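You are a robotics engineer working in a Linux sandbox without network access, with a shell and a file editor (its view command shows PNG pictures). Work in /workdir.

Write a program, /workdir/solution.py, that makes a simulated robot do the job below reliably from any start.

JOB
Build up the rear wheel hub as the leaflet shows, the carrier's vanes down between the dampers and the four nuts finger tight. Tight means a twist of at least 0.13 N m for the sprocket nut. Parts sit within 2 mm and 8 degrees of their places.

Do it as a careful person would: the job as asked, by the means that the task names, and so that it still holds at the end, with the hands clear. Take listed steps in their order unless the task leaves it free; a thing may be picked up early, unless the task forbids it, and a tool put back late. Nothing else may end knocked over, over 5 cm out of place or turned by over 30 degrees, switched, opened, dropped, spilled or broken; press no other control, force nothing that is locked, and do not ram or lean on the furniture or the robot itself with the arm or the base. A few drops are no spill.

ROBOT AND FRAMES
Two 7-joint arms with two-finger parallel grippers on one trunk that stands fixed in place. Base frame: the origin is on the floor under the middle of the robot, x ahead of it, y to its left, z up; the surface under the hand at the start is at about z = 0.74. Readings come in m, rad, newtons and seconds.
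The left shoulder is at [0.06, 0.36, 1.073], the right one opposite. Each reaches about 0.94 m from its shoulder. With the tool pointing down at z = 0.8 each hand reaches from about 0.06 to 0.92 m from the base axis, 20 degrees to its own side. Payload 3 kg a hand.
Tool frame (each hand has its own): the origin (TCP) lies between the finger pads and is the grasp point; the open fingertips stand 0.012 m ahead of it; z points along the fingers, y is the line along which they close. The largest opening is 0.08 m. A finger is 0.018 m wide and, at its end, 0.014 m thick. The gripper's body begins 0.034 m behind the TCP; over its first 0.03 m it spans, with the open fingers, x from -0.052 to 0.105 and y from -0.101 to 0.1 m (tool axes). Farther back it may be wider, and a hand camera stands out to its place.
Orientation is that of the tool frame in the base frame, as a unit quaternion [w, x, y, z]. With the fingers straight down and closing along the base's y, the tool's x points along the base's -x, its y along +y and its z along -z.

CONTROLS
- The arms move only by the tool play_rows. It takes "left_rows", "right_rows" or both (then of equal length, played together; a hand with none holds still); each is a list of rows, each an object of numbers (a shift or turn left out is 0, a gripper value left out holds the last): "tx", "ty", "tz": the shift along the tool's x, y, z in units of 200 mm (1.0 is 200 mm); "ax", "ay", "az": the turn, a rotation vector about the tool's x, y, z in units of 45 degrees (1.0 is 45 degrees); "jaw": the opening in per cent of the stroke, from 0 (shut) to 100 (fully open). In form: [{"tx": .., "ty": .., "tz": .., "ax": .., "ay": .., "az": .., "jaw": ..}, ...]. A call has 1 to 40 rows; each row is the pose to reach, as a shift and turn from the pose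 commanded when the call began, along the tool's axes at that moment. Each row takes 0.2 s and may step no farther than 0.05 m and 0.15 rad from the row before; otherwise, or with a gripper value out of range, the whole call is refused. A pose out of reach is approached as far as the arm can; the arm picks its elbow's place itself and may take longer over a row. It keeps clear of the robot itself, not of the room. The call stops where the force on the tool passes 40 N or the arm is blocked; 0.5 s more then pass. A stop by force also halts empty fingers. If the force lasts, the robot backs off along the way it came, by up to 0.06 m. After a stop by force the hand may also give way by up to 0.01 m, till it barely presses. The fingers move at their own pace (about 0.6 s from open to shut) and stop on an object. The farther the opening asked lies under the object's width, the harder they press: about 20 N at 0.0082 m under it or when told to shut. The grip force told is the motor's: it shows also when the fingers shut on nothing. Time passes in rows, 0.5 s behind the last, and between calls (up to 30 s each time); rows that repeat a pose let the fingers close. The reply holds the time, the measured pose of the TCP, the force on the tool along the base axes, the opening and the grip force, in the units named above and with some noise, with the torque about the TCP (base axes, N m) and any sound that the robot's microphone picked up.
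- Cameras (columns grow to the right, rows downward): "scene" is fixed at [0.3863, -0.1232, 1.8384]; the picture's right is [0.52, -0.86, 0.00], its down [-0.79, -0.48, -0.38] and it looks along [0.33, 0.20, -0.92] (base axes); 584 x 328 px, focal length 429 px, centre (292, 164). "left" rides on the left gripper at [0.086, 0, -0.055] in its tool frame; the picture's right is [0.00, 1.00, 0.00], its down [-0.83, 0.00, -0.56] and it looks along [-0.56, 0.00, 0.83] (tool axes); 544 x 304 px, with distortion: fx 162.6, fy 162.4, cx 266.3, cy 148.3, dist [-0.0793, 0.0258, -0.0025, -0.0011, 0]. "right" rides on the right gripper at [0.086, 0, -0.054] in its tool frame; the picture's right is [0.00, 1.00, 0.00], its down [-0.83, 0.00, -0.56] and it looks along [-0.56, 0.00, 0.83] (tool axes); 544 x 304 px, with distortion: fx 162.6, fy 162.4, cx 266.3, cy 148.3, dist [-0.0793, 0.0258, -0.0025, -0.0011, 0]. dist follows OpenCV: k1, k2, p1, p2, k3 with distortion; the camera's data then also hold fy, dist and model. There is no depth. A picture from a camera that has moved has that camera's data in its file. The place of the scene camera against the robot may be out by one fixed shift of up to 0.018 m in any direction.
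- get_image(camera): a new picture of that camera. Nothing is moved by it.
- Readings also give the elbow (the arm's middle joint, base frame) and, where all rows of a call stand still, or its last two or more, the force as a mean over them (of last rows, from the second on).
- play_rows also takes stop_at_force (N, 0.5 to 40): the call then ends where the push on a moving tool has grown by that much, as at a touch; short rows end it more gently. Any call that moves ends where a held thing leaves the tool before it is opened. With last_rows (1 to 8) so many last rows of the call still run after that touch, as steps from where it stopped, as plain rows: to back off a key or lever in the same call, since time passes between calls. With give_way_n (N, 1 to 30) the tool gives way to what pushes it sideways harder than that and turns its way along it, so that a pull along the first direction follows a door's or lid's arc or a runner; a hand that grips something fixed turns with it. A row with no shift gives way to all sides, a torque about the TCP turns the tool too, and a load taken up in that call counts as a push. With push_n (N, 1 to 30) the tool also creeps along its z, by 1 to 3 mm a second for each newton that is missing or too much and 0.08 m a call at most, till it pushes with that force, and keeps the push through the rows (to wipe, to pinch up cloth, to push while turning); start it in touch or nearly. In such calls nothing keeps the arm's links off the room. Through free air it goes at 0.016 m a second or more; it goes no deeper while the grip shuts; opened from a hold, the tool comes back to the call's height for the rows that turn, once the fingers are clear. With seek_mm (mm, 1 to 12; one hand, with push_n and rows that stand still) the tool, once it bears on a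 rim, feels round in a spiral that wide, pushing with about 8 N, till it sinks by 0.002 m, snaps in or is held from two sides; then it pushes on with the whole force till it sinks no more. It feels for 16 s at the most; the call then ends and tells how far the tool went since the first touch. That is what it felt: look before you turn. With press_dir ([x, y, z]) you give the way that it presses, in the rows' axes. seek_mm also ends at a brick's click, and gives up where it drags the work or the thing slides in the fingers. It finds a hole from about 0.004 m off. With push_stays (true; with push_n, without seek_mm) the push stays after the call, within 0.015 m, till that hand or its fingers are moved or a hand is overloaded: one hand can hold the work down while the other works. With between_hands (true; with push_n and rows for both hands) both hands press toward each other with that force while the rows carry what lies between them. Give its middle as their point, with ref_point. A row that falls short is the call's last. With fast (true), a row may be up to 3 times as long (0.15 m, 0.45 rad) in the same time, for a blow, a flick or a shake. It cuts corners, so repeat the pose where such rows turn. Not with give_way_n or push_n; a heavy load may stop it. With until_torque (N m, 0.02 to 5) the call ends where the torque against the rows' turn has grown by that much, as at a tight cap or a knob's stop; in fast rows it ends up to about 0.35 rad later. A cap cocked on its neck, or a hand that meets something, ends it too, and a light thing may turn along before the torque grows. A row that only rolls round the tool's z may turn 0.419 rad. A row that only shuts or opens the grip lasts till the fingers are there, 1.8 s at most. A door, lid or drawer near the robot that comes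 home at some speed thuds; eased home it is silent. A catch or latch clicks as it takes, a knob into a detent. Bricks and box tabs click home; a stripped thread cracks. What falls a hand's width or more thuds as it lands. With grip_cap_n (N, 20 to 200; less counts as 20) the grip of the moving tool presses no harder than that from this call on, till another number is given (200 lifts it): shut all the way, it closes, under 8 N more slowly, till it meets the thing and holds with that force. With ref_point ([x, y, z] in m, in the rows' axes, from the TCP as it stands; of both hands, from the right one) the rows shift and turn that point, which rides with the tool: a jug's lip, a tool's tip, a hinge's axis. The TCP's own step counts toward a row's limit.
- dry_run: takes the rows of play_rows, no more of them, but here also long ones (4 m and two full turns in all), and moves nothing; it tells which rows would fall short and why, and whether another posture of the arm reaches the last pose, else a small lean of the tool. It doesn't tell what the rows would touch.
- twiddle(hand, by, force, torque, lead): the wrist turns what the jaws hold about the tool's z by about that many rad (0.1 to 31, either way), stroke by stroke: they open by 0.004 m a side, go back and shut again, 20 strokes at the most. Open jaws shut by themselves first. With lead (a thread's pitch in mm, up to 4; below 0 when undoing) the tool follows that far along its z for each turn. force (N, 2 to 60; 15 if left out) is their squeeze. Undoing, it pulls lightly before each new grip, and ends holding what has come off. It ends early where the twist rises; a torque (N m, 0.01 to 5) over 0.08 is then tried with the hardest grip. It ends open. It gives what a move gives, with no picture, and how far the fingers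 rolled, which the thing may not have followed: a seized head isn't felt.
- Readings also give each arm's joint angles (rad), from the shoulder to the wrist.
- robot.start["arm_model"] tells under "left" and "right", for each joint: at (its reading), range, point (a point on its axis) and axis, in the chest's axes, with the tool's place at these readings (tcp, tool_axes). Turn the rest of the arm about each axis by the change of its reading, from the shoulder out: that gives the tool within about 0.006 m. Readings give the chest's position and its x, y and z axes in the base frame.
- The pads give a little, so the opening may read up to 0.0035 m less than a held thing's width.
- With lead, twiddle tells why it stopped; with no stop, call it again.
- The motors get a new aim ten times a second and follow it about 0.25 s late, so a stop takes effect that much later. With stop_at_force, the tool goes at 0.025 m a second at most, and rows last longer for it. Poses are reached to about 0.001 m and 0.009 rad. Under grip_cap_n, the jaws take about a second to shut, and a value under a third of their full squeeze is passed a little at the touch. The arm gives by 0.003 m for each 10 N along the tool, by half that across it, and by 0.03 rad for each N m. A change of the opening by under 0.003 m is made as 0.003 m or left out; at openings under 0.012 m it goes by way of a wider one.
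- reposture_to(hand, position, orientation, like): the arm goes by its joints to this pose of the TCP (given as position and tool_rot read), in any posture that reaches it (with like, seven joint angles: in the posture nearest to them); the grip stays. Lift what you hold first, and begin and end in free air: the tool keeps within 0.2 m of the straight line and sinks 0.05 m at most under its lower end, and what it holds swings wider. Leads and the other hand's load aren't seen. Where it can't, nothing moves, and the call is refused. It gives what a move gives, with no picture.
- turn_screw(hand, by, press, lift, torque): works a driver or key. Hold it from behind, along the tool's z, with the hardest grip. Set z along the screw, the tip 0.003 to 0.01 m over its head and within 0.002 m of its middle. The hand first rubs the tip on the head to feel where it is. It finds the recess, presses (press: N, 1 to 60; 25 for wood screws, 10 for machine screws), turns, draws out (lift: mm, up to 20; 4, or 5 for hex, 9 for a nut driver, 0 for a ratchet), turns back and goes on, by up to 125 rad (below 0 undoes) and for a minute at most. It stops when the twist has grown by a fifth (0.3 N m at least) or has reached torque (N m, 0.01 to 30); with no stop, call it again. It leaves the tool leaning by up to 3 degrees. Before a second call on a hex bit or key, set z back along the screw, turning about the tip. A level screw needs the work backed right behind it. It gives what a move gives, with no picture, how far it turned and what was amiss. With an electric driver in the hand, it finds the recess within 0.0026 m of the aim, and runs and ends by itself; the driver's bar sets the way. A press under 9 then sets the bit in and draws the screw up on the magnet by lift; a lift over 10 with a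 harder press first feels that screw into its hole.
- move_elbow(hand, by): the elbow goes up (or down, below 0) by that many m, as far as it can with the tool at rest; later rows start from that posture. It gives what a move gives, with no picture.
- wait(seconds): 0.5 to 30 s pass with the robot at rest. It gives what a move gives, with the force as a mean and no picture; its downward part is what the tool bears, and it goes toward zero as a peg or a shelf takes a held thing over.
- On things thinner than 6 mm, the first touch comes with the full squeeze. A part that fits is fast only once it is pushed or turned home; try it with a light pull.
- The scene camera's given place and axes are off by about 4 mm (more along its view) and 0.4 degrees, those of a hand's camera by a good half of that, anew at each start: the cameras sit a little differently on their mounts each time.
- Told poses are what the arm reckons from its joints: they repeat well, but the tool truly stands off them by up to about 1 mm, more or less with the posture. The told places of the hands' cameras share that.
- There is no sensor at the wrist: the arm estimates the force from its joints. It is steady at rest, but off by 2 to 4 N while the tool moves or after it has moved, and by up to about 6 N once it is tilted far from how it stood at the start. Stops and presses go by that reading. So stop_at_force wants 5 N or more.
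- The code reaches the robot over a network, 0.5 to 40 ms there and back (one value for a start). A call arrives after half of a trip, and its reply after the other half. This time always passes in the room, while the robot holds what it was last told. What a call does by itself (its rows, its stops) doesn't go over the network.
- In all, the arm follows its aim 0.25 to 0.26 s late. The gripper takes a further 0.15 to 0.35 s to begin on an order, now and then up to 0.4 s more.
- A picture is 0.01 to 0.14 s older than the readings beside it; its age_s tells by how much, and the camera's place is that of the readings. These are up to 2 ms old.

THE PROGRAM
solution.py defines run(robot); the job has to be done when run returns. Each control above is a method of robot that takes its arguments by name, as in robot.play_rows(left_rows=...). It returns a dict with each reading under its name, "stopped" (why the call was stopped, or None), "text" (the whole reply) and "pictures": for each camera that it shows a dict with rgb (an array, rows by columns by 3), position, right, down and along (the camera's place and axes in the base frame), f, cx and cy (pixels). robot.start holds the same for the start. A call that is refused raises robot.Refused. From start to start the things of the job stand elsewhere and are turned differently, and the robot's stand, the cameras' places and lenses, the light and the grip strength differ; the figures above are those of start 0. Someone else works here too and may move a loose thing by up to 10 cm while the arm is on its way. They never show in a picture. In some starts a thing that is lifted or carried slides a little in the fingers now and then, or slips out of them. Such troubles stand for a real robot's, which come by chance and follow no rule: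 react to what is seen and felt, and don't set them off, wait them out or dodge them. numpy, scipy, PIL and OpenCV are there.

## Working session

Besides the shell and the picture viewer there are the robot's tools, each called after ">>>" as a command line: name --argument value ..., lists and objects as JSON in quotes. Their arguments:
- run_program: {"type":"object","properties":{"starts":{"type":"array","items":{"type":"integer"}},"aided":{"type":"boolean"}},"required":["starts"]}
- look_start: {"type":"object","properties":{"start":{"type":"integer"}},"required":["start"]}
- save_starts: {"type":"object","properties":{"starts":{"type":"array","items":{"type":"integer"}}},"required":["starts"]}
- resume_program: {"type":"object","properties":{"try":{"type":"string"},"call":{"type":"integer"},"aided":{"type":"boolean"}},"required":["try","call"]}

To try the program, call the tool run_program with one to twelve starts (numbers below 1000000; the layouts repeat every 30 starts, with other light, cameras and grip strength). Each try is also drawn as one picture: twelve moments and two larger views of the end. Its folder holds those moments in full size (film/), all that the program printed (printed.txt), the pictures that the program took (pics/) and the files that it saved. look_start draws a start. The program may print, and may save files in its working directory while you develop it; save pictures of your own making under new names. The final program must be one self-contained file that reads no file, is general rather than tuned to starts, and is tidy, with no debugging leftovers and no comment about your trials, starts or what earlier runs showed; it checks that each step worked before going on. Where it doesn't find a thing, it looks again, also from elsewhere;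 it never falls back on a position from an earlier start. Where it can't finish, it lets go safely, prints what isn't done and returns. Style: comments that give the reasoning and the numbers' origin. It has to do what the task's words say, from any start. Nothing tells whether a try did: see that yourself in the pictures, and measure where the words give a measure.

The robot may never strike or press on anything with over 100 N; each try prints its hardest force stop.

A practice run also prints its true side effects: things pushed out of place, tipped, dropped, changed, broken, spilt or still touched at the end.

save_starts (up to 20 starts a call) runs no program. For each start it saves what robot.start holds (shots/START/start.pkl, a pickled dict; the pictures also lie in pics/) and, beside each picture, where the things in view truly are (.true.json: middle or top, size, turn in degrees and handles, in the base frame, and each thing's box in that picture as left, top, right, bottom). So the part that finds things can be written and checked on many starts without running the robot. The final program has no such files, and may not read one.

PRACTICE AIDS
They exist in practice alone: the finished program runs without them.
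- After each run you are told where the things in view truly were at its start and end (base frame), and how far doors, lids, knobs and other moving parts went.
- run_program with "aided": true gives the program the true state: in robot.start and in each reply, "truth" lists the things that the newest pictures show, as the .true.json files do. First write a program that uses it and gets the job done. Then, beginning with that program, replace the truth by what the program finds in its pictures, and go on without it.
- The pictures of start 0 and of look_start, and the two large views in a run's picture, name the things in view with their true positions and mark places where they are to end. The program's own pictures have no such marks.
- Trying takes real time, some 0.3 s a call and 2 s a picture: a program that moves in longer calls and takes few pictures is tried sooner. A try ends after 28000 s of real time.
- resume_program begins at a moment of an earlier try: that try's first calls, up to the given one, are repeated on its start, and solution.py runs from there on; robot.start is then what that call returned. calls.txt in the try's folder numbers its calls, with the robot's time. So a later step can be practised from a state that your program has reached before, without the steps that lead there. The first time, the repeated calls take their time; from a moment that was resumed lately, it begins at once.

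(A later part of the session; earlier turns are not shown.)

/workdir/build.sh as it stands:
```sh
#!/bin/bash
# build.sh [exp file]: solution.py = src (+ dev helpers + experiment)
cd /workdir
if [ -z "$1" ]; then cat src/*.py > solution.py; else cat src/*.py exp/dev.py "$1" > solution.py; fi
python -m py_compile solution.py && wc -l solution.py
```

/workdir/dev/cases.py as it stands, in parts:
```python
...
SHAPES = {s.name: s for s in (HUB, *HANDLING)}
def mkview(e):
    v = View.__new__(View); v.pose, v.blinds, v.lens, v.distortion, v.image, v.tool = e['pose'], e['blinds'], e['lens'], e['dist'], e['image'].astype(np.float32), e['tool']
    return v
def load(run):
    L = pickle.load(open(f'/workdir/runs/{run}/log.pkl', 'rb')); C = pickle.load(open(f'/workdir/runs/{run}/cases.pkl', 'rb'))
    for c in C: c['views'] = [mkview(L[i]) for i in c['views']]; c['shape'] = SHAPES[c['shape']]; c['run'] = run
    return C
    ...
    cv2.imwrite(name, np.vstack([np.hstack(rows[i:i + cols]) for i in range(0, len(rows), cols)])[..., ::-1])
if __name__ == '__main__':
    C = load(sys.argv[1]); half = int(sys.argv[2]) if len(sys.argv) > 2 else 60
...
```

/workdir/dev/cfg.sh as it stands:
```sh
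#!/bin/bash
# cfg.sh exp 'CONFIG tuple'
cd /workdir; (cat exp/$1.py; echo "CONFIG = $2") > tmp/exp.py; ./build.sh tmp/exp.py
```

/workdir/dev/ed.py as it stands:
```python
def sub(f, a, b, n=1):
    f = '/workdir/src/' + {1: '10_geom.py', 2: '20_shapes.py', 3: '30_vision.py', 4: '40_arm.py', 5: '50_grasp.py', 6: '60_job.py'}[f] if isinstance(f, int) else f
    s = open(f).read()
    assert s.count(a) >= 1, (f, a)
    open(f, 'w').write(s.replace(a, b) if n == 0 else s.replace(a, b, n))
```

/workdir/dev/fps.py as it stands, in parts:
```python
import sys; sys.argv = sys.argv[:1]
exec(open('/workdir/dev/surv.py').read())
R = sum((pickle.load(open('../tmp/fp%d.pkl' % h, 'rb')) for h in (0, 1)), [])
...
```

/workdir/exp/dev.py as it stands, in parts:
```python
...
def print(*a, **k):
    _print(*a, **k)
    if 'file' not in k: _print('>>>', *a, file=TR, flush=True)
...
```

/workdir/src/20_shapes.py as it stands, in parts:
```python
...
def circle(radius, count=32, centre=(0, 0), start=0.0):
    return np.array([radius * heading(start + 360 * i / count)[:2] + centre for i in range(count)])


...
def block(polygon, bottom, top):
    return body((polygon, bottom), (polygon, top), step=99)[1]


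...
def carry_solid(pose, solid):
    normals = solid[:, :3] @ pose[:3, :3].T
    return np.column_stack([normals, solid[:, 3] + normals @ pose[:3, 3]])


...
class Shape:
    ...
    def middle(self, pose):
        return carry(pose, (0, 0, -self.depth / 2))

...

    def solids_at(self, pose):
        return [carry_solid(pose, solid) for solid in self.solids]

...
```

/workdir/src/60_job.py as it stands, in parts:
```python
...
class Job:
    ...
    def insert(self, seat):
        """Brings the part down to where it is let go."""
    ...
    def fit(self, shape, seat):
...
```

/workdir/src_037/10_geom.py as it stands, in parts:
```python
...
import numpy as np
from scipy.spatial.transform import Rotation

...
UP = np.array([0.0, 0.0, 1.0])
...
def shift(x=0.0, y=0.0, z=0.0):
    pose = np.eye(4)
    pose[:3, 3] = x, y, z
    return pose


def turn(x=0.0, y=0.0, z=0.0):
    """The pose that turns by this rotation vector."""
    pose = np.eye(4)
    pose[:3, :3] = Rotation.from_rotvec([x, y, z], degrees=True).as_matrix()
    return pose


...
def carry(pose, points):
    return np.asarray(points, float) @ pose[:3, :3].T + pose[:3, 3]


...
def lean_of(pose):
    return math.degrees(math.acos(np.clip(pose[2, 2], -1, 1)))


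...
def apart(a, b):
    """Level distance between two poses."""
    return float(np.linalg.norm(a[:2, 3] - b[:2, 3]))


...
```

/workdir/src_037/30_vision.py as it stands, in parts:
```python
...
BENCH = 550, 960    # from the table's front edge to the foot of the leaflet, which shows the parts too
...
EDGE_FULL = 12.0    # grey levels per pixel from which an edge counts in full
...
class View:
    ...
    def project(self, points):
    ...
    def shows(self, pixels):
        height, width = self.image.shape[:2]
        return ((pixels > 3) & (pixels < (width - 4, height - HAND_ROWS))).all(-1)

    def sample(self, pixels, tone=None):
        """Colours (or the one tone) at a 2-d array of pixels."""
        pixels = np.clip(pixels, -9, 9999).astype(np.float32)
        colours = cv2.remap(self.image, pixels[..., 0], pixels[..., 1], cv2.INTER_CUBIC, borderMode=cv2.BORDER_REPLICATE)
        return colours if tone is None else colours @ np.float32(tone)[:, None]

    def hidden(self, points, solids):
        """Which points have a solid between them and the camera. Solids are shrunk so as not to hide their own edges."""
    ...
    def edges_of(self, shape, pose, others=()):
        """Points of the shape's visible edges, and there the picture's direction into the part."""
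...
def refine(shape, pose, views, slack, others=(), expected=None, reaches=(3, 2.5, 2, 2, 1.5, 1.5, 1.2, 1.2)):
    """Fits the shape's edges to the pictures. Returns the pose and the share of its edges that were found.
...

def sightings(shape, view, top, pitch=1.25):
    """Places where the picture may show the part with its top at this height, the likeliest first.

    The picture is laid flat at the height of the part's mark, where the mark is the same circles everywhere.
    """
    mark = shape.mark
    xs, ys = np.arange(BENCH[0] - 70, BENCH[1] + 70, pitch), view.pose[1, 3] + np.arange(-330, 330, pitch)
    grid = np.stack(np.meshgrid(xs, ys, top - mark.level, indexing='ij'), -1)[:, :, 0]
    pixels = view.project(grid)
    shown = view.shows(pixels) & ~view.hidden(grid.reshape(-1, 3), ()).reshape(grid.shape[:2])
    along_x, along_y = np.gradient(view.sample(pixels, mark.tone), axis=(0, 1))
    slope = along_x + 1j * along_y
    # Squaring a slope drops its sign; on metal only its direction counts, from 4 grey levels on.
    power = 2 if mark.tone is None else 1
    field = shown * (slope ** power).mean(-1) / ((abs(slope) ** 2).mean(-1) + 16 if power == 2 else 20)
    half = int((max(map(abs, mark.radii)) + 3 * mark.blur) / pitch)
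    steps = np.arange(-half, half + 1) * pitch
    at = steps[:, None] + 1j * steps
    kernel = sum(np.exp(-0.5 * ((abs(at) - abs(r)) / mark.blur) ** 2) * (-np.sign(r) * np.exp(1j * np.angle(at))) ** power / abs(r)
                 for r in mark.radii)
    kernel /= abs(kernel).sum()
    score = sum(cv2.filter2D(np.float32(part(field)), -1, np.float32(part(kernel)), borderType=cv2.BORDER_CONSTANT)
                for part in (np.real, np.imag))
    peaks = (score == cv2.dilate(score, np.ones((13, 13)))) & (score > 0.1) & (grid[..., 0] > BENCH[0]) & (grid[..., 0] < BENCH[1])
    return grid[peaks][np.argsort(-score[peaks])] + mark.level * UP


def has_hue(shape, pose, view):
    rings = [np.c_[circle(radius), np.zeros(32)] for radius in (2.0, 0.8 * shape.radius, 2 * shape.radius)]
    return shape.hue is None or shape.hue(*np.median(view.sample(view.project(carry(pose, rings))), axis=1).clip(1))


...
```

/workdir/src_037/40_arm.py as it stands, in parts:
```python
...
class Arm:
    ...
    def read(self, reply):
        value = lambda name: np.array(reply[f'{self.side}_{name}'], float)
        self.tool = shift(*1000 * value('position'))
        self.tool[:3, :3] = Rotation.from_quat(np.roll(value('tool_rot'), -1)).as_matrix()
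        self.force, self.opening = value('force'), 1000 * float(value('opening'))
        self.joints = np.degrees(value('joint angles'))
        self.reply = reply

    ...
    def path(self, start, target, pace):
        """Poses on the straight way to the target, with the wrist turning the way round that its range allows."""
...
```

View /workdir/tmp/a.png

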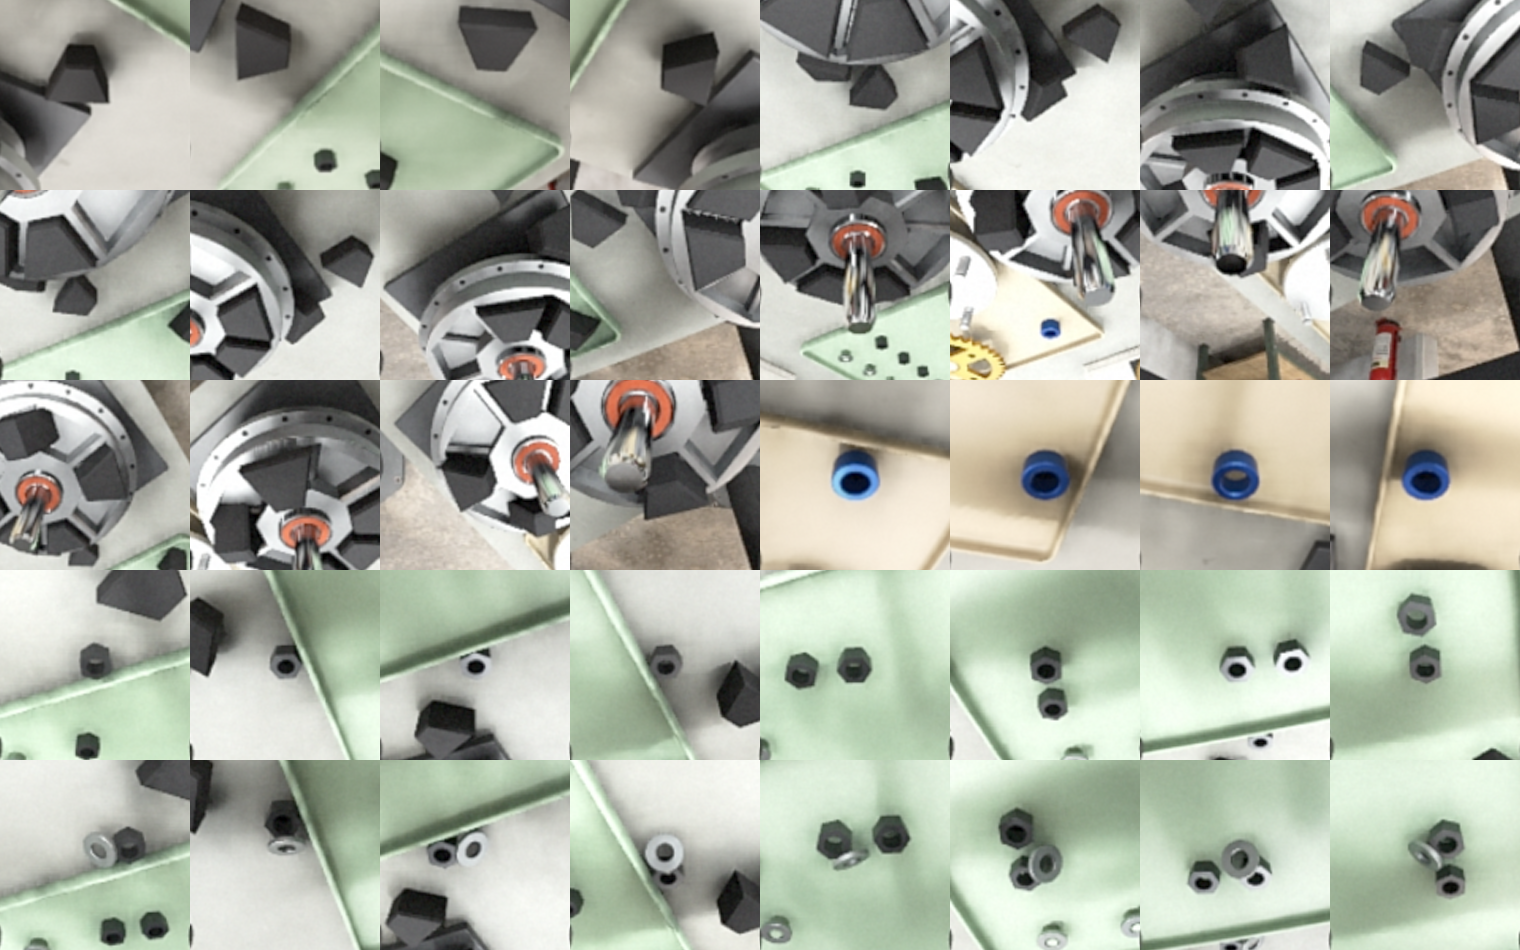

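```bash
cd /workdir && dev/cfg.sh drops "'037_start67', 332, [('washer',0,0),('washer',1,30),('washer',2,50),('washer',3,None),('nut',3,0),('nut',1,60),('nut',2,25),('nut',0,85),('collar',0,30)]"
```

```text
1532 solution.py
```

>>> resume_program --try "037_start67" --call 332

```text
start 67: the program ran to its end; ended at 1014 s after 242 calls; force stops 0; side effects: none; picture: runs/039_start67/film.png
truly, at the start (base frame, m): rear wheel hub middle [0.842, -0.056, 0.803], turned -85.0 degrees; wheel bearing middle [0.657, -0.385, 0.751], turned 124.0 degrees; rubber damper middle [0.627, 0.347, 0.756], turned 0.0 degrees; rubber damper middle [0.627, 0.279, 0.756], turned -6.0 degrees; rubber damper middle [0.627, 0.211, 0.756], turned 7.0 degrees; rubber damper middle [0.627, 0.143, 0.756], turned -2.0 degrees; rubber damper middle [0.693, 0.365, 0.756], turned -138.0 degrees; rubber damper middle [0.679, 0.293, 0.756], turned -21.0 degrees; rubber damper middle [0.695, 0.211, 0.756], turned 7.0 degrees; rubber damper middle [0.69, 0.128, 0.756], turned -65.0 degrees; sprocket carrier middle [0.656, -0.236, 0.767], turned -90.0 degrees; gold sprocket middle [0.786, -0.367, 0.767], turned -90.0 degrees; steel washer middle [0.825, 0.335, 0.753], turned -90.0 degrees; steel washer middle [0.825, 0.275, 0.753], turned -90.0 degrees; steel washer middle [0.825, 0.215, 0.753], turned -90.0 degrees; steel washer middle [0.825, 0.155, 0.753], turned -90.0 degrees
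truly, at the end (base frame, m): rear wheel hub middle [0.644, -0.061, 0.803], turned -86.0 degrees; wheel bearing middle [0.644, -0.061, 0.807], turned -167.0 degrees; rubber damper middle [0.604, -0.081, 0.804], turned -154.0 degrees; rubber damper middle [0.624, -0.021, 0.804], turned 117.0 degrees; rubber damper middle [0.657, -0.019, 0.804], turned 71.0 degrees; rubber damper middle [0.683, -0.041, 0.804], turned 26.0 degrees; rubber damper middle [0.686, -0.075, 0.804], turned -19.0 degrees; rubber damper middle [0.602, -0.047, 0.804], turned 162.0 degrees; rubber damper middle [0.629, -0.103, 0.804], turned -109.0 degrees; rubber damper middle [0.663, -0.1, 0.804], turned -64.0 degrees; sprocket carrier middle [0.651, -0.232, 0.767], turned -90.0 degrees; gold sprocket middle [0.786, -0.367, 0.767], turned -90.0 degrees; steel washer middle [0.697, -0.057, 0.817], turned -115.0 degrees; steel washer middle [0.656, 0.066, 0.741], turned -58.0 degrees; steel washer middle [0.622, -0.028, 0.817], turned -113.0 degrees; steel washer middle [0.784, 0.437, 0.741], turned 79.0 degrees
washer 0 dropped at [697. -57. 854.] rows 17
washer 30 dropped at [657.  17. 859.] rows 15
washer 50 dropped at [622. -27. 858.] rows 15
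setback stopped in row 5 (left hand): the held thing left the tool; the commanded pose is now the measured one
nut 0 dropped at [ 647. -115.  859.] rows 17
nut 60 dropped at [670.  45. 848.] rows 18
setback stopped in row 3 (left hand): the held thing left the tool; the commanded pose is now the measured one
nut 85 dropped at [706.  27. 845.] rows 13
collar 30 dropped at [665. -82. 885.] rows 11
real 487 s, sim 0 s, 574 calls, 81 looks
```

```bash
cd /workdir && python dev/cases.py 039_start67 70
```

```text
(no output)
```

View /workdir/tmp/a.png

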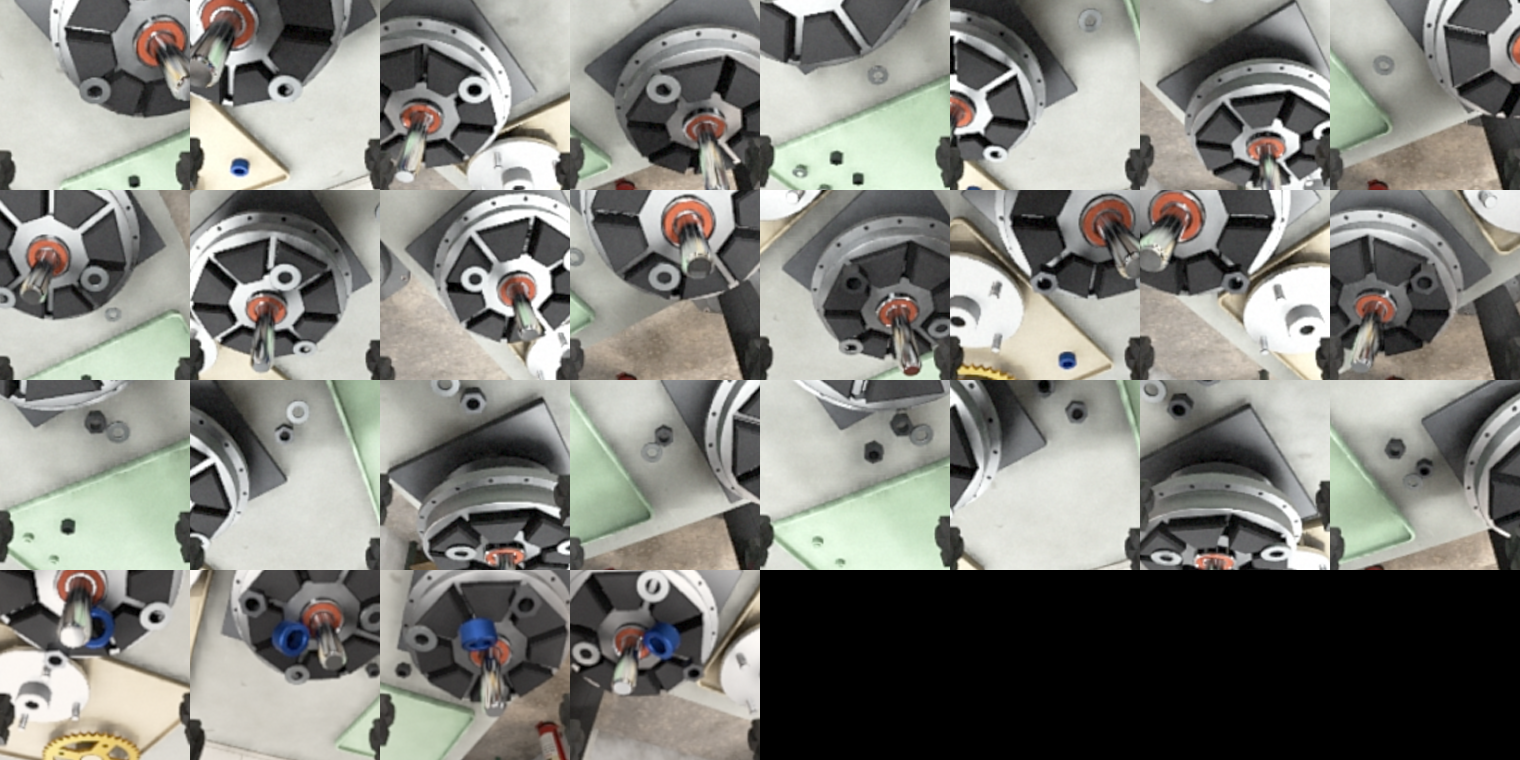

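```bash
cd /workdir && grep -n -B6 'left the tool' runs/039_start67/trace.txt | grep -v -E 'fit#|setback' | cut -c1-190; ls runs/039_start67; head -c 1500 runs/039_start67/printed.txt; grep -n -E '^(28[0-9]|29[0-9])' runs/039_start67/calls.txt | cut -c1-200 | head -24
```

```text
165-  l c462 t834.0 n22 [ 544.5 -257.3  927.5] y49.7 err [-2.   0.4  0.2] F [0.1 1.  1.2] op 19.6/23   
166- look 47 look_from call 463
167-  l c464 t839.1 n5 [ 590.  -221.7  927.3] y50.1 err [-0.5 -0.4  0. ] F [-1.5  1.1  0.9] op 19.6/23   
168- look 48 look_from call 465
169-  l c466 t848.2 n24 [689.1 440.7 928.4] y50.1 err [-0.9  0.7  1.1] F [ 0.  -0.1  0.4] op 19.6/23   
170- look 49 look_from call 467
171:  l c468 t850.7 n7 [789.6 440.1 927.7] y50.1 err [-0.4  0.1  0.4] F [-1.2  0.5  1.7] op 0.0/18  stopped in row 5 (left hand): the held thing left the tool; the commanded pose is now the 
--
245-  l c523 t936.7 n10 [769.  342.7 759.1] y-22.3 err [ 0.3 -0.4 -0.2] F [-1.1  0.5  1.2] op 33.3/0 {'stop_at_force': 7}  
246-   lower -> -0.16
247-  l c524 t937.9 n1 [769.  342.7 759. ] y-22.3 err [ 0.2 -0.2 -0.2] F [-1.1  0.5  0.9] op 16.6/23   
248- look 66 take call 525
250:  l c526 t939.1 n3 [768.7 342.8 784.7] y-22.3 err [-0.1 -0.1  0.5] F [-0.5  1.4  0. ] op 0.0/17  stopped in row 3 (left hand): the held thing left the tool; the commanded pose is now the
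calls.txt
cases.pkl
film
film.png
fits.pkl
log.pkl
pics
printed.txt
solution.py
states.pkl
trace.txt
washer 0 dropped at [697. -57. 854.] rows 17
washer 30 dropped at [657.  17. 859.] rows 15
washer 50 dropped at [622. -27. 858.] rows 15
setback stopped in row 5 (left hand): the held thing left the tool; the commanded pose is now the measured one
nut 0 dropped at [ 647. -115.  859.] rows 17
nut 60 dropped at [670.  45. 848.] rows 18
setback stopped in row 3 (left hand): the held thing left the tool; the commanded pose is now the measured one
nut 85 dropped at [706.  27. 845.] rows 13
collar 30 dropped at [665. -82. 885.] rows 11
real 487 s, sim 0 s, 574 calls, 81 looks
280:280 506.1 s play_rows
281:281 507.2 s play_rows
282:282 512.0 s play_rows
283:283 515.9 s play_rows
284:284 516.0 s get_image
285:285 518.9 s play_rows
286:286 519.0 s get_image
287:287 520.8 s play_rows
288:288 520.8 s get_image
289:289 523.7 s play_rows
290:290 525.3 s play_rows
291:291 525.3 s get_image
292:292 526.6 s play_rows
293:293 527.7 s play_rows
294:294 530.1 s play_rows
295:295 530.1 s get_image
296:296 531.4 s play_rows
297:297 532.1 s play_rows
298:298 532.9 s play_rows
299:299 533.6 s play_rows
```

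View /workdir/runs/039_start67/film.png

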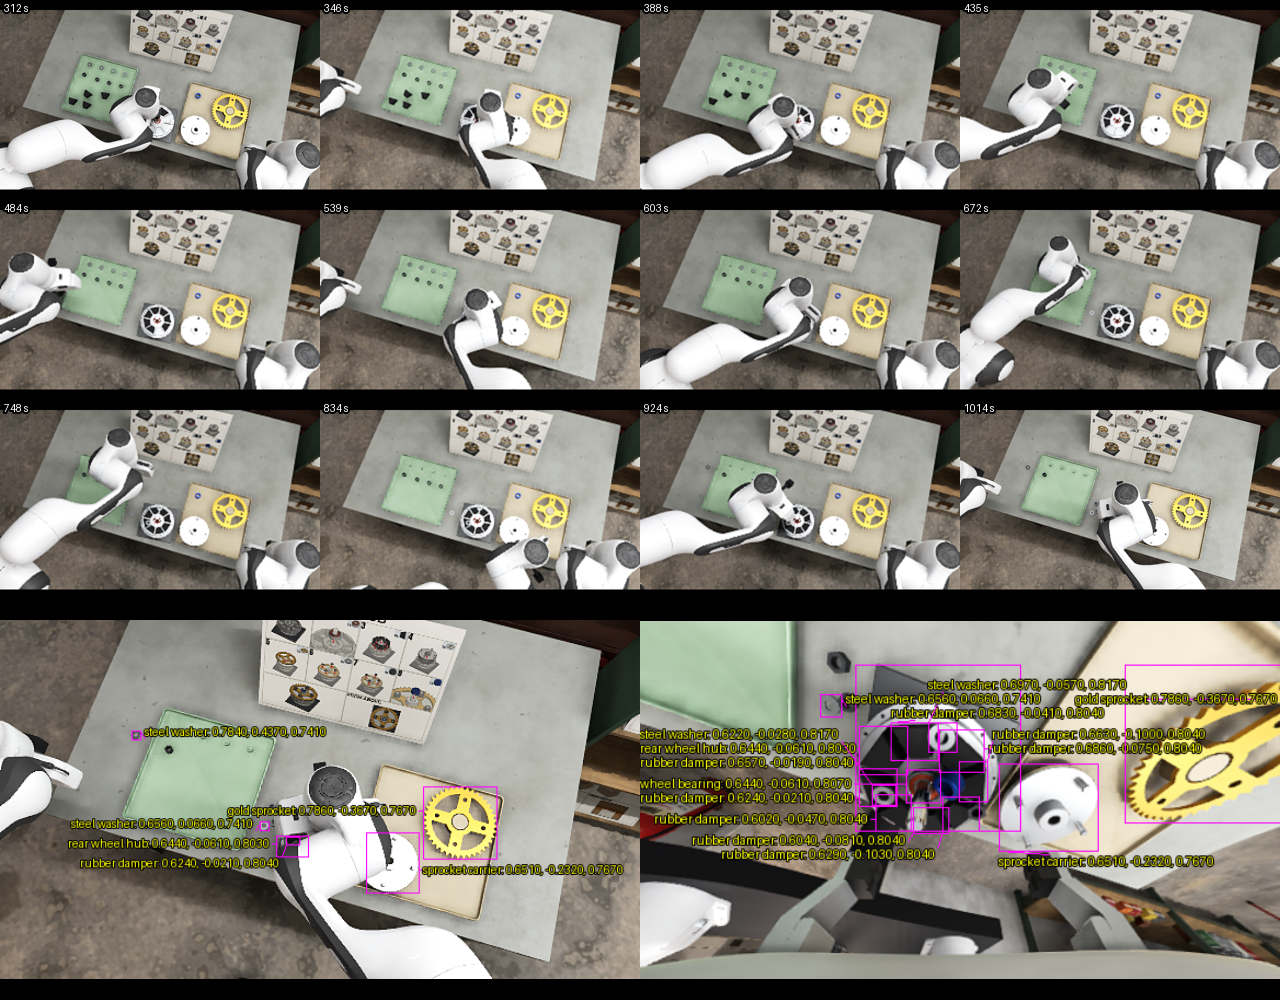

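```bash
cd /workdir && nproc && cat > dev/stray.py <<'EOF'
import sys, time
sys.path.insert(0, '/workdir/dev')
from cases import *
from scipy.ndimage import maximum_filter

def mark_scores(mark, view, grid, pitch, others=()):
    pixels = view.project(grid)
    shown = view.shows(pixels) & ~view.hidden(grid.reshape(-1, 3), others).reshape(grid.shape[:2])
    along_x, along_y = np.gradient(view.sample(pixels, mark.tone), axis=(0, 1))
    slope = along_x + 1j * along_y
    power = 2 if mark.tone is None else 1
    field = shown * (slope ** power).mean(-1) / ((abs(slope) ** 2).mean(-1) + 16 if power == 2 else abs(slope).mean(-1) + 8)
    half = int((max(map(abs, mark.radii)) + 3 * mark.blur) / pitch)
    steps = np.arange(-half, half + 1) * pitch
    at = steps[:, None] + 1j * steps
    kernel = sum(np.exp(-0.5 * ((abs(at) - abs(r)) / mark.blur) ** 2) * (-np.sign(r) * np.exp(1j * np.angle(at))) ** power / abs(r) for r in mark.radii)
    kernel /= abs(kernel).sum()
    return sum(cv2.filter2D(np.float32(part(field)), -1, np.float32(part(kernel)), borderType=cv2.BORDER_CONSTANT) for part in (np.real, np.imag))

def clues(shape, views, around, table, others, pitch=1.5):
    mark = replace(shape.mark, blur=max(shape.mark.blur, 1.5))
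    steps = np.arange(-110, 110, pitch); zs = np.arange(table + shape.depth / 2, table + 145, 3.0)
    grid = np.stack(np.meshgrid(around[0] + steps, around[1] + steps, zs, indexing='ij'), -1)
    vol = np.stack([sum(mark_scores(mark, v, grid[:, :, k], pitch, others) for v in views) for k in range(len(zs))], -1) / len(views)
    peaks = (vol == maximum_filter(vol, (9, 9, 7))) & (vol > 0.03)
    order = np.argsort(-vol[peaks])
    return grid[peaks][order], vol[peaks][order]

def context(c):
    fitted = [(SHAPES[n], c['hub'] @ p) for n, p in c['fitted'] if not (c['run'].startswith('039') and n in ('carrier', 'sprocket'))]
    return fitted + [(SHAPES[n], p) for n, p in c['loose']]

if __name__ == '__main__':
    for run in sys.argv[1:]:
        for i, c in enumerate(load(run)):
            t = time.time(); known = context(c)
            bulk = [carry_solid(c['hub'], block(circle(66, 12), -23, 0))]
            P, S = clues(c['shape'], c['views'], c['at'], c['table'], bulk)
            keep = [k for k in range(len(P)) if all(np.linalg.norm(P[k] - s.middle(p)) > 10 for s, p in known if not s.large)][:5]
            print(run[:3], i, c['shape'].name, np.round(c['at']), '%.1fs' % (time.time() - t), ' '.join('(%d,%d,%d)%.2f' % (*P[k], S[k]) for k in keep))
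EOF
python dev/stray.py 038_start67 039_start67
```

```text
2
038 0 damper [691.  67. 813.] 7.6s (692,54,752)0.24 (671,52,794)0.16 (714,100,752)0.16 (644,99,752)0.15 (642,12,752)0.15
038 1 damper [689.  12. 838.] 7.6s (694,52,752)0.24 (632,95,755)0.15 (716,98,752)0.14 (709,10,752)0.13 (703,16,767)0.13
038 2 damper [651.  15. 838.] 6.9s (691,53,752)0.23 (595,11,764)0.14 (701,0,770)0.14 (616,107,773)0.14 (616,20,764)0.14
038 3 damper [634. -77. 889.] 6.5s (678,-169,755)0.11 (670,-170,773)0.10 (645,-16,809)0.10 (621,-100,812)0.10 (616,-115,872)0.10
038 4 damper [603. -46. 837.] 6.7s (598,-41,809)0.17 (619,-100,809)0.15 (590,1,773)0.14 (577,13,851)0.13 (574,-19,884)0.12
038 5 collar [ 801. -184.  781.] 7.1s (800,-184,756)0.56 (771,-189,789)0.15 (783,-282,801)0.15 (828,-282,810)0.14 (831,-274,813)0.14
038 6 nut [730.  89. 780.] 6.1s (731,88,745)0.42 (690,66,748)0.29 (705,55,745)0.28 (632,135,748)0.27 (722,57,793)0.24
038 7 nut [733. 160. 781.] 7.7s (733,160,748)0.55 (822,163,745)0.38 (690,66,745)0.33 (730,87,745)0.29 (691,102,745)0.28
038 8 washer [749.  84. 783.] 8.7s (733,159,756)0.45 (730,89,750)0.42 (746,84,747)0.39 (682,120,753)0.25 (755,135,771)0.24
038 9 washer [755. 169. 778.] 8.6s (729,89,750)0.53 (732,159,753)0.51 (747,84,747)0.32 (757,168,753)0.26 (741,173,774)0.23
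039 0 washer [697. -57. 854.] 8.9s (696,-55,819)0.65 (648,-61,816)0.25 (761,-151,810)0.23 (702,-46,834)0.21 (684,-72,849)0.21
039 1 washer [657.  17. 859.] 9.1s (657,66,744)0.56 (698,-56,819)0.52 (680,-44,813)0.22 (618,-11,867)0.21 (710,15,747)0.20
039 2 washer [622. -27. 858.] 9.1s (621,-27,819)0.72 (696,-56,819)0.62 (656,66,741)0.59 (641,-38,852)0.27 (680,-69,816)0.24
039 3 nut [ 647. -115.  859.] 8.7s (648,-212,778)0.36 (742,-158,745)0.28 (633,-143,790)0.28 (717,-196,838)0.27 (684,-164,769)0.26
039 4 nut [670.  45. 848.] 8.5s (669,47,745)0.41 (702,61,832)0.24 (708,25,745)0.24 (688,10,784)0.23 (760,143,763)0.23
039 5 nut [706.  27. 845.] 7.2s (702,61,745)0.54 (669,47,745)0.41 (693,35,784)0.28 (687,64,781)0.25 (711,17,745)0.25
039 6 collar [665. -82. 885.] 7.5s (662,-79,825)0.37 (646,-87,852)0.15 (686,-121,882)0.10 (745,-150,747)0.09 (601,-148,756)0.09
```

```bash
cd /workdir && cat > dev/stray2.py <<'EOF'
import sys, os
sys.path.insert(0, '/workdir/dev')
from stray import *
FREE = (8, 8, 8, 30, 30, 30)
def attitudes(shape):
    leans = range(0, 181 if shape.period == 360 else 91, 30)
    return [turn(z=around) @ turn(y=lean) @ turn(z=spin) for lean in leans
            for around in np.linspace(0, 360, max(1, round(12 * math.sin(math.radians(lean)))), endpoint=False)
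            for spin in np.arange(0, shape.period or 1, 30)]
def contrast(shape, pose, views, others, width):
    tot, n = 0, 0
    for view in views:
        points, inward = view.edges_of(shape, pose, others)
        if len(points):
            px = view.project(points)[:, None] + np.array([-width, 0, width])[:, None] * inward[:, None]
            tot += np.tanh(view.slope(view.sample(px, shape.tone), shape.tone) / (2 * EDGE_FULL)).sum(); n += len(points)
    return tot / max(n, 40)
def tumbled(shape, middle, views, others):
    poses = [shift(*middle) @ a @ shift(z=shape.depth / 2) for a in attitudes(shape)]
    poses.sort(key=lambda p: -contrast(shape, p, views, (), shape.radius / 6))
    fits = [refine(shape, p, views, FREE, others, reaches=(7, 6, 5, 4, 3, 2.5, 2, 1.5, 1.2, 1.2)) for p in poses[:10]]
    return sorted(fits, key=lambda f: -f[1])
if __name__ == '__main__':
    rows = []
    for run in sys.argv[1:]:
        run, _, sel = run.partition(':')
        for i, c in enumerate(load(run)):
            if sel and str(i) not in sel: continue
            t = time.time(); known = context(c); shape = c['shape']
            bulk = [carry_solid(c['hub'], block(circle(66, 12), -23, 0))]
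            f = '/workdir/tmp/clues_%s_%d.pkl' % (run, i)
            if not os.path.exists(f): pickle.dump(clues(shape, c['views'], c['at'], c['table'], bulk), open(f, 'wb'))
            P, S = pickle.load(open(f, 'rb'))
            keep = [k for k in range(len(P)) if all(np.linalg.norm(P[k] - s.middle(p)) > 10 for s, p in known if not s.large)][:6]
            others = [so for s, p in known for so in s.solids_at(p) if apart(p, shift(*c['at'])) < 150]
            res = [tumbled(shape, P[k], c['views'], others)[0] for k in keep]
            print(run[:3], i, shape.name, '%.0fs' % (time.time() - t), ' '.join('(%d,%d,%d)L%d q%.2f' % (*shape.middle(p), lean_of(p), q) for p, q in res), flush=True)
EOF
(python dev/stray2.py 038_start67 > tmp/o1.txt &  python dev/stray2.py 039_start67 > tmp/o2.txt; wait); cat tmp/o1.txt tmp/o2.txt
```

```text
038 0 damper 59s (690,51,752)L177 q0.87 (671,53,795)L149 q0.22 (713,96,754)L85 q0.23 (644,96,754)L86 q0.25 (641,12,753)L153 q0.42 (681,9,776)L60 q0.28
038 1 damper 64s (690,52,752)L0 q0.91 (631,94,758)L96 q0.25 (715,100,750)L56 q0.25 (708,8,759)L91 q0.34 (701,16,770)L132 q0.19 (681,23,783)L144 q0.22
038 2 damper 47s (690,52,752)L179 q0.98 (596,10,769)L95 q0.26 (700,0,774)L42 q0.66 (614,107,770)L51 q0.38 (616,18,762)L145 q0.30 (634,22,770)L92 q0.20
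038 3 damper 62s (676,-168,751)L118 q0.21 (670,-172,774)L123 q0.17 (645,-16,811)L143 q0.39 (623,-99,811)L96 q0.43 (615,-115,872)L94 q0.21 (586,-109,865)L62 q0.25
038 4 damper 42s (600,-45,812)L163 q0.69 (622,-99,811)L104 q0.51 (587,-1,776)L126 q0.29 (578,14,852)L37 q0.25 (574,-20,885)L35 q0.17 (573,-17,779)L46 q0.32
038 5 collar 16s (800,-184,751)L0 q0.91 (774,-190,789)L32 q0.23 (783,-282,799)L94 q0.18 (827,-286,808)L35 q0.17 (831,-275,811)L36 q0.18 (810,-207,785)L36 q0.24
038 6 nut 16s (730,89,746)L0 q0.81 (689,63,747)L112 q0.34 (706,55,748)L68 q0.26 (629,136,749)L82 q0.34 (722,57,794)L38 q0.29 (809,99,747)L69 q0.38
038 7 nut 20s (733,159,750)L0 q0.97 (824,161,745)L42 q0.41 (689,65,749)L58 q0.28 (730,89,746)L0 q0.77 (691,101,745)L121 q0.34 (701,102,746)L121 q0.39
038 8 washer 21s (733,159,752)L31 q0.34 (731,89,750)L13 q0.40 (746,84,747)L32 q0.83 (681,121,752)L9 q0.23 (755,135,771)L28 q0.26 (726,100,792)L8 q0.22
038 9 washer 19s (730,89,749)L9 q0.47 (733,159,753)L12 q0.40 (746,84,747)L32 q0.80 (757,169,752)L43 q0.70 (740,172,772)L61 q0.29 (823,271,745)L18 q0.30
039 0 washer 32s (697,-56,817)L1 q0.74 (648,-61,815)L94 q0.50 (760,-150,808)L81 q0.62 (702,-46,833)L12 q0.25 (686,-73,852)L62 q0.30 (799,-145,809)L49 q0.28
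039 1 washer 32s (656,66,742)L6 q0.75 (697,-56,818)L1 q0.85 (683,-45,810)L120 q0.44 (618,-11,866)L82 q0.32 (710,15,745)L25 q0.60 (676,-50,873)L88 q0.49
039 2 washer 37s (622,-27,817)L0 q0.89 (697,-56,818)L2 q0.83 (656,66,741)L6 q0.73 (641,-38,855)L90 q0.50 (678,-66,821)L82 q0.26 (659,-97,806)L2 q0.70
039 3 nut 31s (647,-215,775)L123 q0.37 (741,-157,748)L60 q0.46 (632,-142,792)L85 q0.30 (719,-195,838)L35 q0.25 (685,-165,768)L102 q0.24 (644,-60,816)L107 q0.57
039 4 nut 26s (669,45,745)L0 q0.77 (702,60,831)L38 q0.22 (706,19,743)L79 q0.48 (688,9,787)L113 q0.39 (763,154,750)L64 q0.76 (596,4,777)L41 q0.29
039 5 nut 33s (703,60,745)L1 q0.90 (669,46,745)L1 q0.79 (693,34,784)L89 q0.23 (688,63,781)L30 q0.26 (710,16,746)L94 q0.54 (732,92,753)L48 q0.37
039 6 collar 38s (662,-79,822)L33 q0.57 (647,-85,849)L85 q0.20 (686,-122,881)L18 q0.16 (744,-154,741)L89 q0.34 (594,-153,742)L90 q0.42 (694,-179,852)L96 q0.11
```

```bash
cd /workdir && for s in 61 62 67 69 70 71 72 73; do grep -m1 '== fit' runs/037_start$s/trace.txt | sed 's/.*loose//'; done; cd dev && python - <<'EOF'
from ed import sub
import re
# ---------------- vision
s = open('/workdir/src/30_vision.py').read()
a, b = s.index('def sightings('), s.index('def has_hue(')
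s = s[:a] + '''def mark_scores(mark, view, grid, others=()):
    """How well the picture shows the mark at each point of a level grid.

    The picture is laid flat on the grid, where the mark is the same circles everywhere.
    """
    pixels, pitch = view.project(grid), math.dist(grid[0, 0], grid[0, 1])
    shown = view.shows(pixels) & ~view.hidden(grid.reshape(-1, 3), others).reshape(grid.shape[:2])
    along_x, along_y = np.gradient(view.sample(pixels, mark.tone), axis=(0, 1))
    slope = along_x + 1j * along_y
    # Only a slope's direction counts, from a few grey levels on. On metal it is squared, which drops its sign.
    power = 2 if mark.tone is None else 1
    field = shown * (slope ** power).mean(-1) / ((abs(slope) ** power).mean(-1) + 8 * power)
    half = int((max(map(abs, mark.radii)) + 3 * mark.blur) / pitch)
    steps = np.arange(-half, half + 1) * pitch
    at = steps[:, None] + 1j * steps
    kernel = sum(np.exp(-0.5 * ((abs(at) - abs(r)) / mark.blur) ** 2) * (-np.sign(r) * np.exp(1j * np.angle(at))) ** power / abs(r)
                 for r in mark.radii)
    kernel /= abs(kernel).sum()
    return sum(cv2.filter2D(np.float32(part(field)), -1, np.float32(part(kernel)), borderType=cv2.BORDER_CONSTANT)
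               for part in (np.real, np.imag))


def peaks(grid, scores, window, least):
    """The points over the bench at which the scores peak, the highest first."""
    best = (scores == maximum_filter(scores, window)) & (scores > least) & (grid[..., 0] > BENCH[0]) & (grid[..., 0] < BENCH[1])
    return grid[best][np.argsort(-scores[best])]


def sightings(shape, view, top, pitch=1.25):
    """Places where the picture may show the part standing with its top at this height."""
    xs, ys = np.arange(BENCH[0] - 70, BENCH[1] + 70, pitch), view.pose[1, 3] + np.arange(-330, 330, pitch)
    grid = np.stack(np.meshgrid(xs, ys, top - shape.mark.level, indexing='ij'), -1)[:, :, 0]
    return peaks(grid, mark_scores(shape.mark, view, grid), 13, 0.1 if shape.mark.tone is None else 0.05) + shape.mark.level * UP


''' + s[b:] + '''

def leads(shape, views, around, heights, others):
    """Places about this one where the pictures agree that such a part may have its middle, however it lies."""
    blur = max(shape.mark.blur, shape.radius / 8)
    steps = np.arange(-100 - shape.radius, 100 + shape.radius, min(blur, 3))
    grid = np.stack(np.meshgrid(around[0] + steps, around[1] + steps, np.arange(*heights, 3.0), indexing='ij'), -1)
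    mark = replace(shape.mark, blur=blur)
    scores = [sum(mark_scores(mark, view, layer, others) for view in views) / len(views) for layer in np.moveaxis(grid, 2, 0)]
    return peaks(grid, np.stack(scores, -1), 7, 0.03)


def attitudes(shape):
    """Turns, 30 degrees apart, into all the ways in which a part may lie. Small parts look the same upside down."""
    leans = (0, 15, 30, 45) if shape.large else (0, 30, 60, 90)
    return [turn(z=toward) @ turn(y=lean) @ turn(z=spin) for lean in leans
            for toward in np.linspace(0, 360, 1 + round(11 * math.sin(math.radians(lean * (1 + shape.large)))), endpoint=False)
            for spin in np.arange(0, shape.period or 1, 15 if shape.large else 30)]


def contrast(shape, pose, views):
    """How much the part would stand out along its outline; a few pixels' error in the pose does it no harm."""
    slopes = []
    for view in views:
        points, inward = view.edges_of(shape, pose)
        if len(points):
            pixels = view.project(points)[:, None] + np.array([[-1], [0], [1]]) * inward[:, None] * min(shape.radius / 6, 5)
            slopes.extend(view.slope(view.sample(pixels, shape.tone), shape.tone)[:, 0])
    return np.tanh(np.array(slopes) / (2 * EDGE_FULL)).sum() / max(len(slopes), 40)


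def match_tumbled(shape, middle, views, others):
    """The best fit of a part that lies anyhow with its middle about there, and the share of its edges that were found."""
    poses = [shift(*middle) @ attitude @ shift(z=shape.depth / 2) for attitude in attitudes(shape)]
    poses.sort(key=lambda pose: -contrast(shape, pose, views))
    fits = [refine(shape, pose, views, (8, 8, 8, 30, 30, 30), others, reaches=(7, 6, 5, 4, 3, 2.5, 2, 1.5, 1.2, 1.2)) for pose in poses[:10]]
    fits = [(pose, share) for pose, share in fits if not shape.overlaps(pose, others)]
    pose, share = max(fits, key=lambda fit: fit[1], default=(poses[0], 0.0))
    return pose if lean_of(pose) < 90 else pose @ shift(z=-shape.depth) @ turn(x=180), share
'''
open('/workdir/src/30_vision.py', 'w').write(s)
sub(1, 'from scipy.spatial', 'from scipy.ndimage import maximum_filter\nfrom scipy.spatial')
sub(2, '''    def solids_at(self, pose):
''', '''    def overlaps(self, pose, solids):
        """Whether much of it would lie inside these solids."""
        middle = self.middle(pose)
        core = middle + 0.75 * (carry(pose, self.edges[::3, :3]) - middle)
        return sum((core @ solid[:, :3].T < solid[:, 3] - 1).all(1).mean() for solid in solids) > 0.1

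    def solids_at(self, pose):
''')
EOF
cd /workdir && cat > dev/findcmp.py <<'EOF'
import sys; sys.path.insert(0, '/workdir/dev')
import cases as new, pickle, numpy as np, os
old = {}; exec(''.join(open('/workdir/src_037/' + f).read() for f in sorted(os.listdir('/workdir/src_037')) if f.endswith('.py')), old)
for run in sys.argv[1:]:
    L = pickle.load(open(f'/workdir/runs/{run}/log.pkl', 'rb')); st = pickle.load(open(f'/workdir/runs/{run}/states.pkl', 'rb')); hub = st[min(st)]['hub']
    out = []
    for e in [e for e in L[:20] if e['tag'] == 'look_from'][-4:]:
        v = new.mkview(e)
        for name, n in (('DAMPER', 9), ('NUT', 5), ('BEARING', 2), ('COLLAR', 2), ('SPROCKET', 2)):
            r = []
            for ns in (old, vars(new)):
                sh = ns[name]; vv = ns['View'].__new__(ns['View']); vv.__dict__ = v.__dict__
                r.append(len(ns['find'](sh, vv, 740 + sh.tops[0], n, lambda p: np.hypot(*(p[:2] - hub[:2, 3])) > 90)))
            if any(r): out.append('%s%d/%d' % (name[0], *r))
    print(run, ' '.join(out), flush=True)
EOF
(python dev/findcmp.py 037_start61 037_start62 037_start69 037_start70 > tmp/o1.txt & python dev/findcmp.py 037_start71 037_start72 037_start73 027_start54 > tmp/o2.txt; wait); cat tmp/o1.txt tmp/o2.txt
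```

```text
 hub0 bea1 dam8 car1 spr1 was4 nut4 col1
 hub0 bea1 dam8 car1 spr1 was4 nut4 col1
 hub0 bea1 dam8 car1 spr1 was4 nut4 col1
 hub0 bea1 dam8 car1 spr1 was6 nut4 col1
 hub0 bea1 dam8 car1 spr1 was4 nut4 col1
 hub0 bea1 dam8 car1 spr1 was4 nut4 col1
 hub0 bea1 dam8 car1 spr1 was5 nut4 col1
 hub0 bea1 dam8 car1 spr1 was4 nut4 col1
037_start61 D8/7 N3/3 D4/4 N4/4 B1/1 C1/1 S1/1 C1/1 S1/1
037_start62 D8/8 N4/4 D4/4 N4/4 B1/1 C1/1 S1/1 B1/1 C1/1 S1/1
037_start69 D8/8 N4/4 D4/4 N4/4 B1/1 C1/1 S1/1 C1/1 S1/1
037_start70 D6/5 N3/4 B1/1 S1/1 D8/8 N4/4 D4/4 N4/4 B1/1 C1/1 S1/1
037_start71 D8/8 N4/4 D4/4 N4/4 B1/1 S1/1 C1/1 S1/1
037_start72 D8/8 N4/4 D4/4 N4/4 B1/1 C1/1 S1/1 C1/1 S1/1
037_start73 D8/8 N4/4 D4/4 N4/4 B1/1 C1/1 S1/1 C1/1 S1/1
027_start54 D8/8 N1/1 D4/4 N4/4 B1/1 C1/1 S1/1 C1/1 S1/1
```

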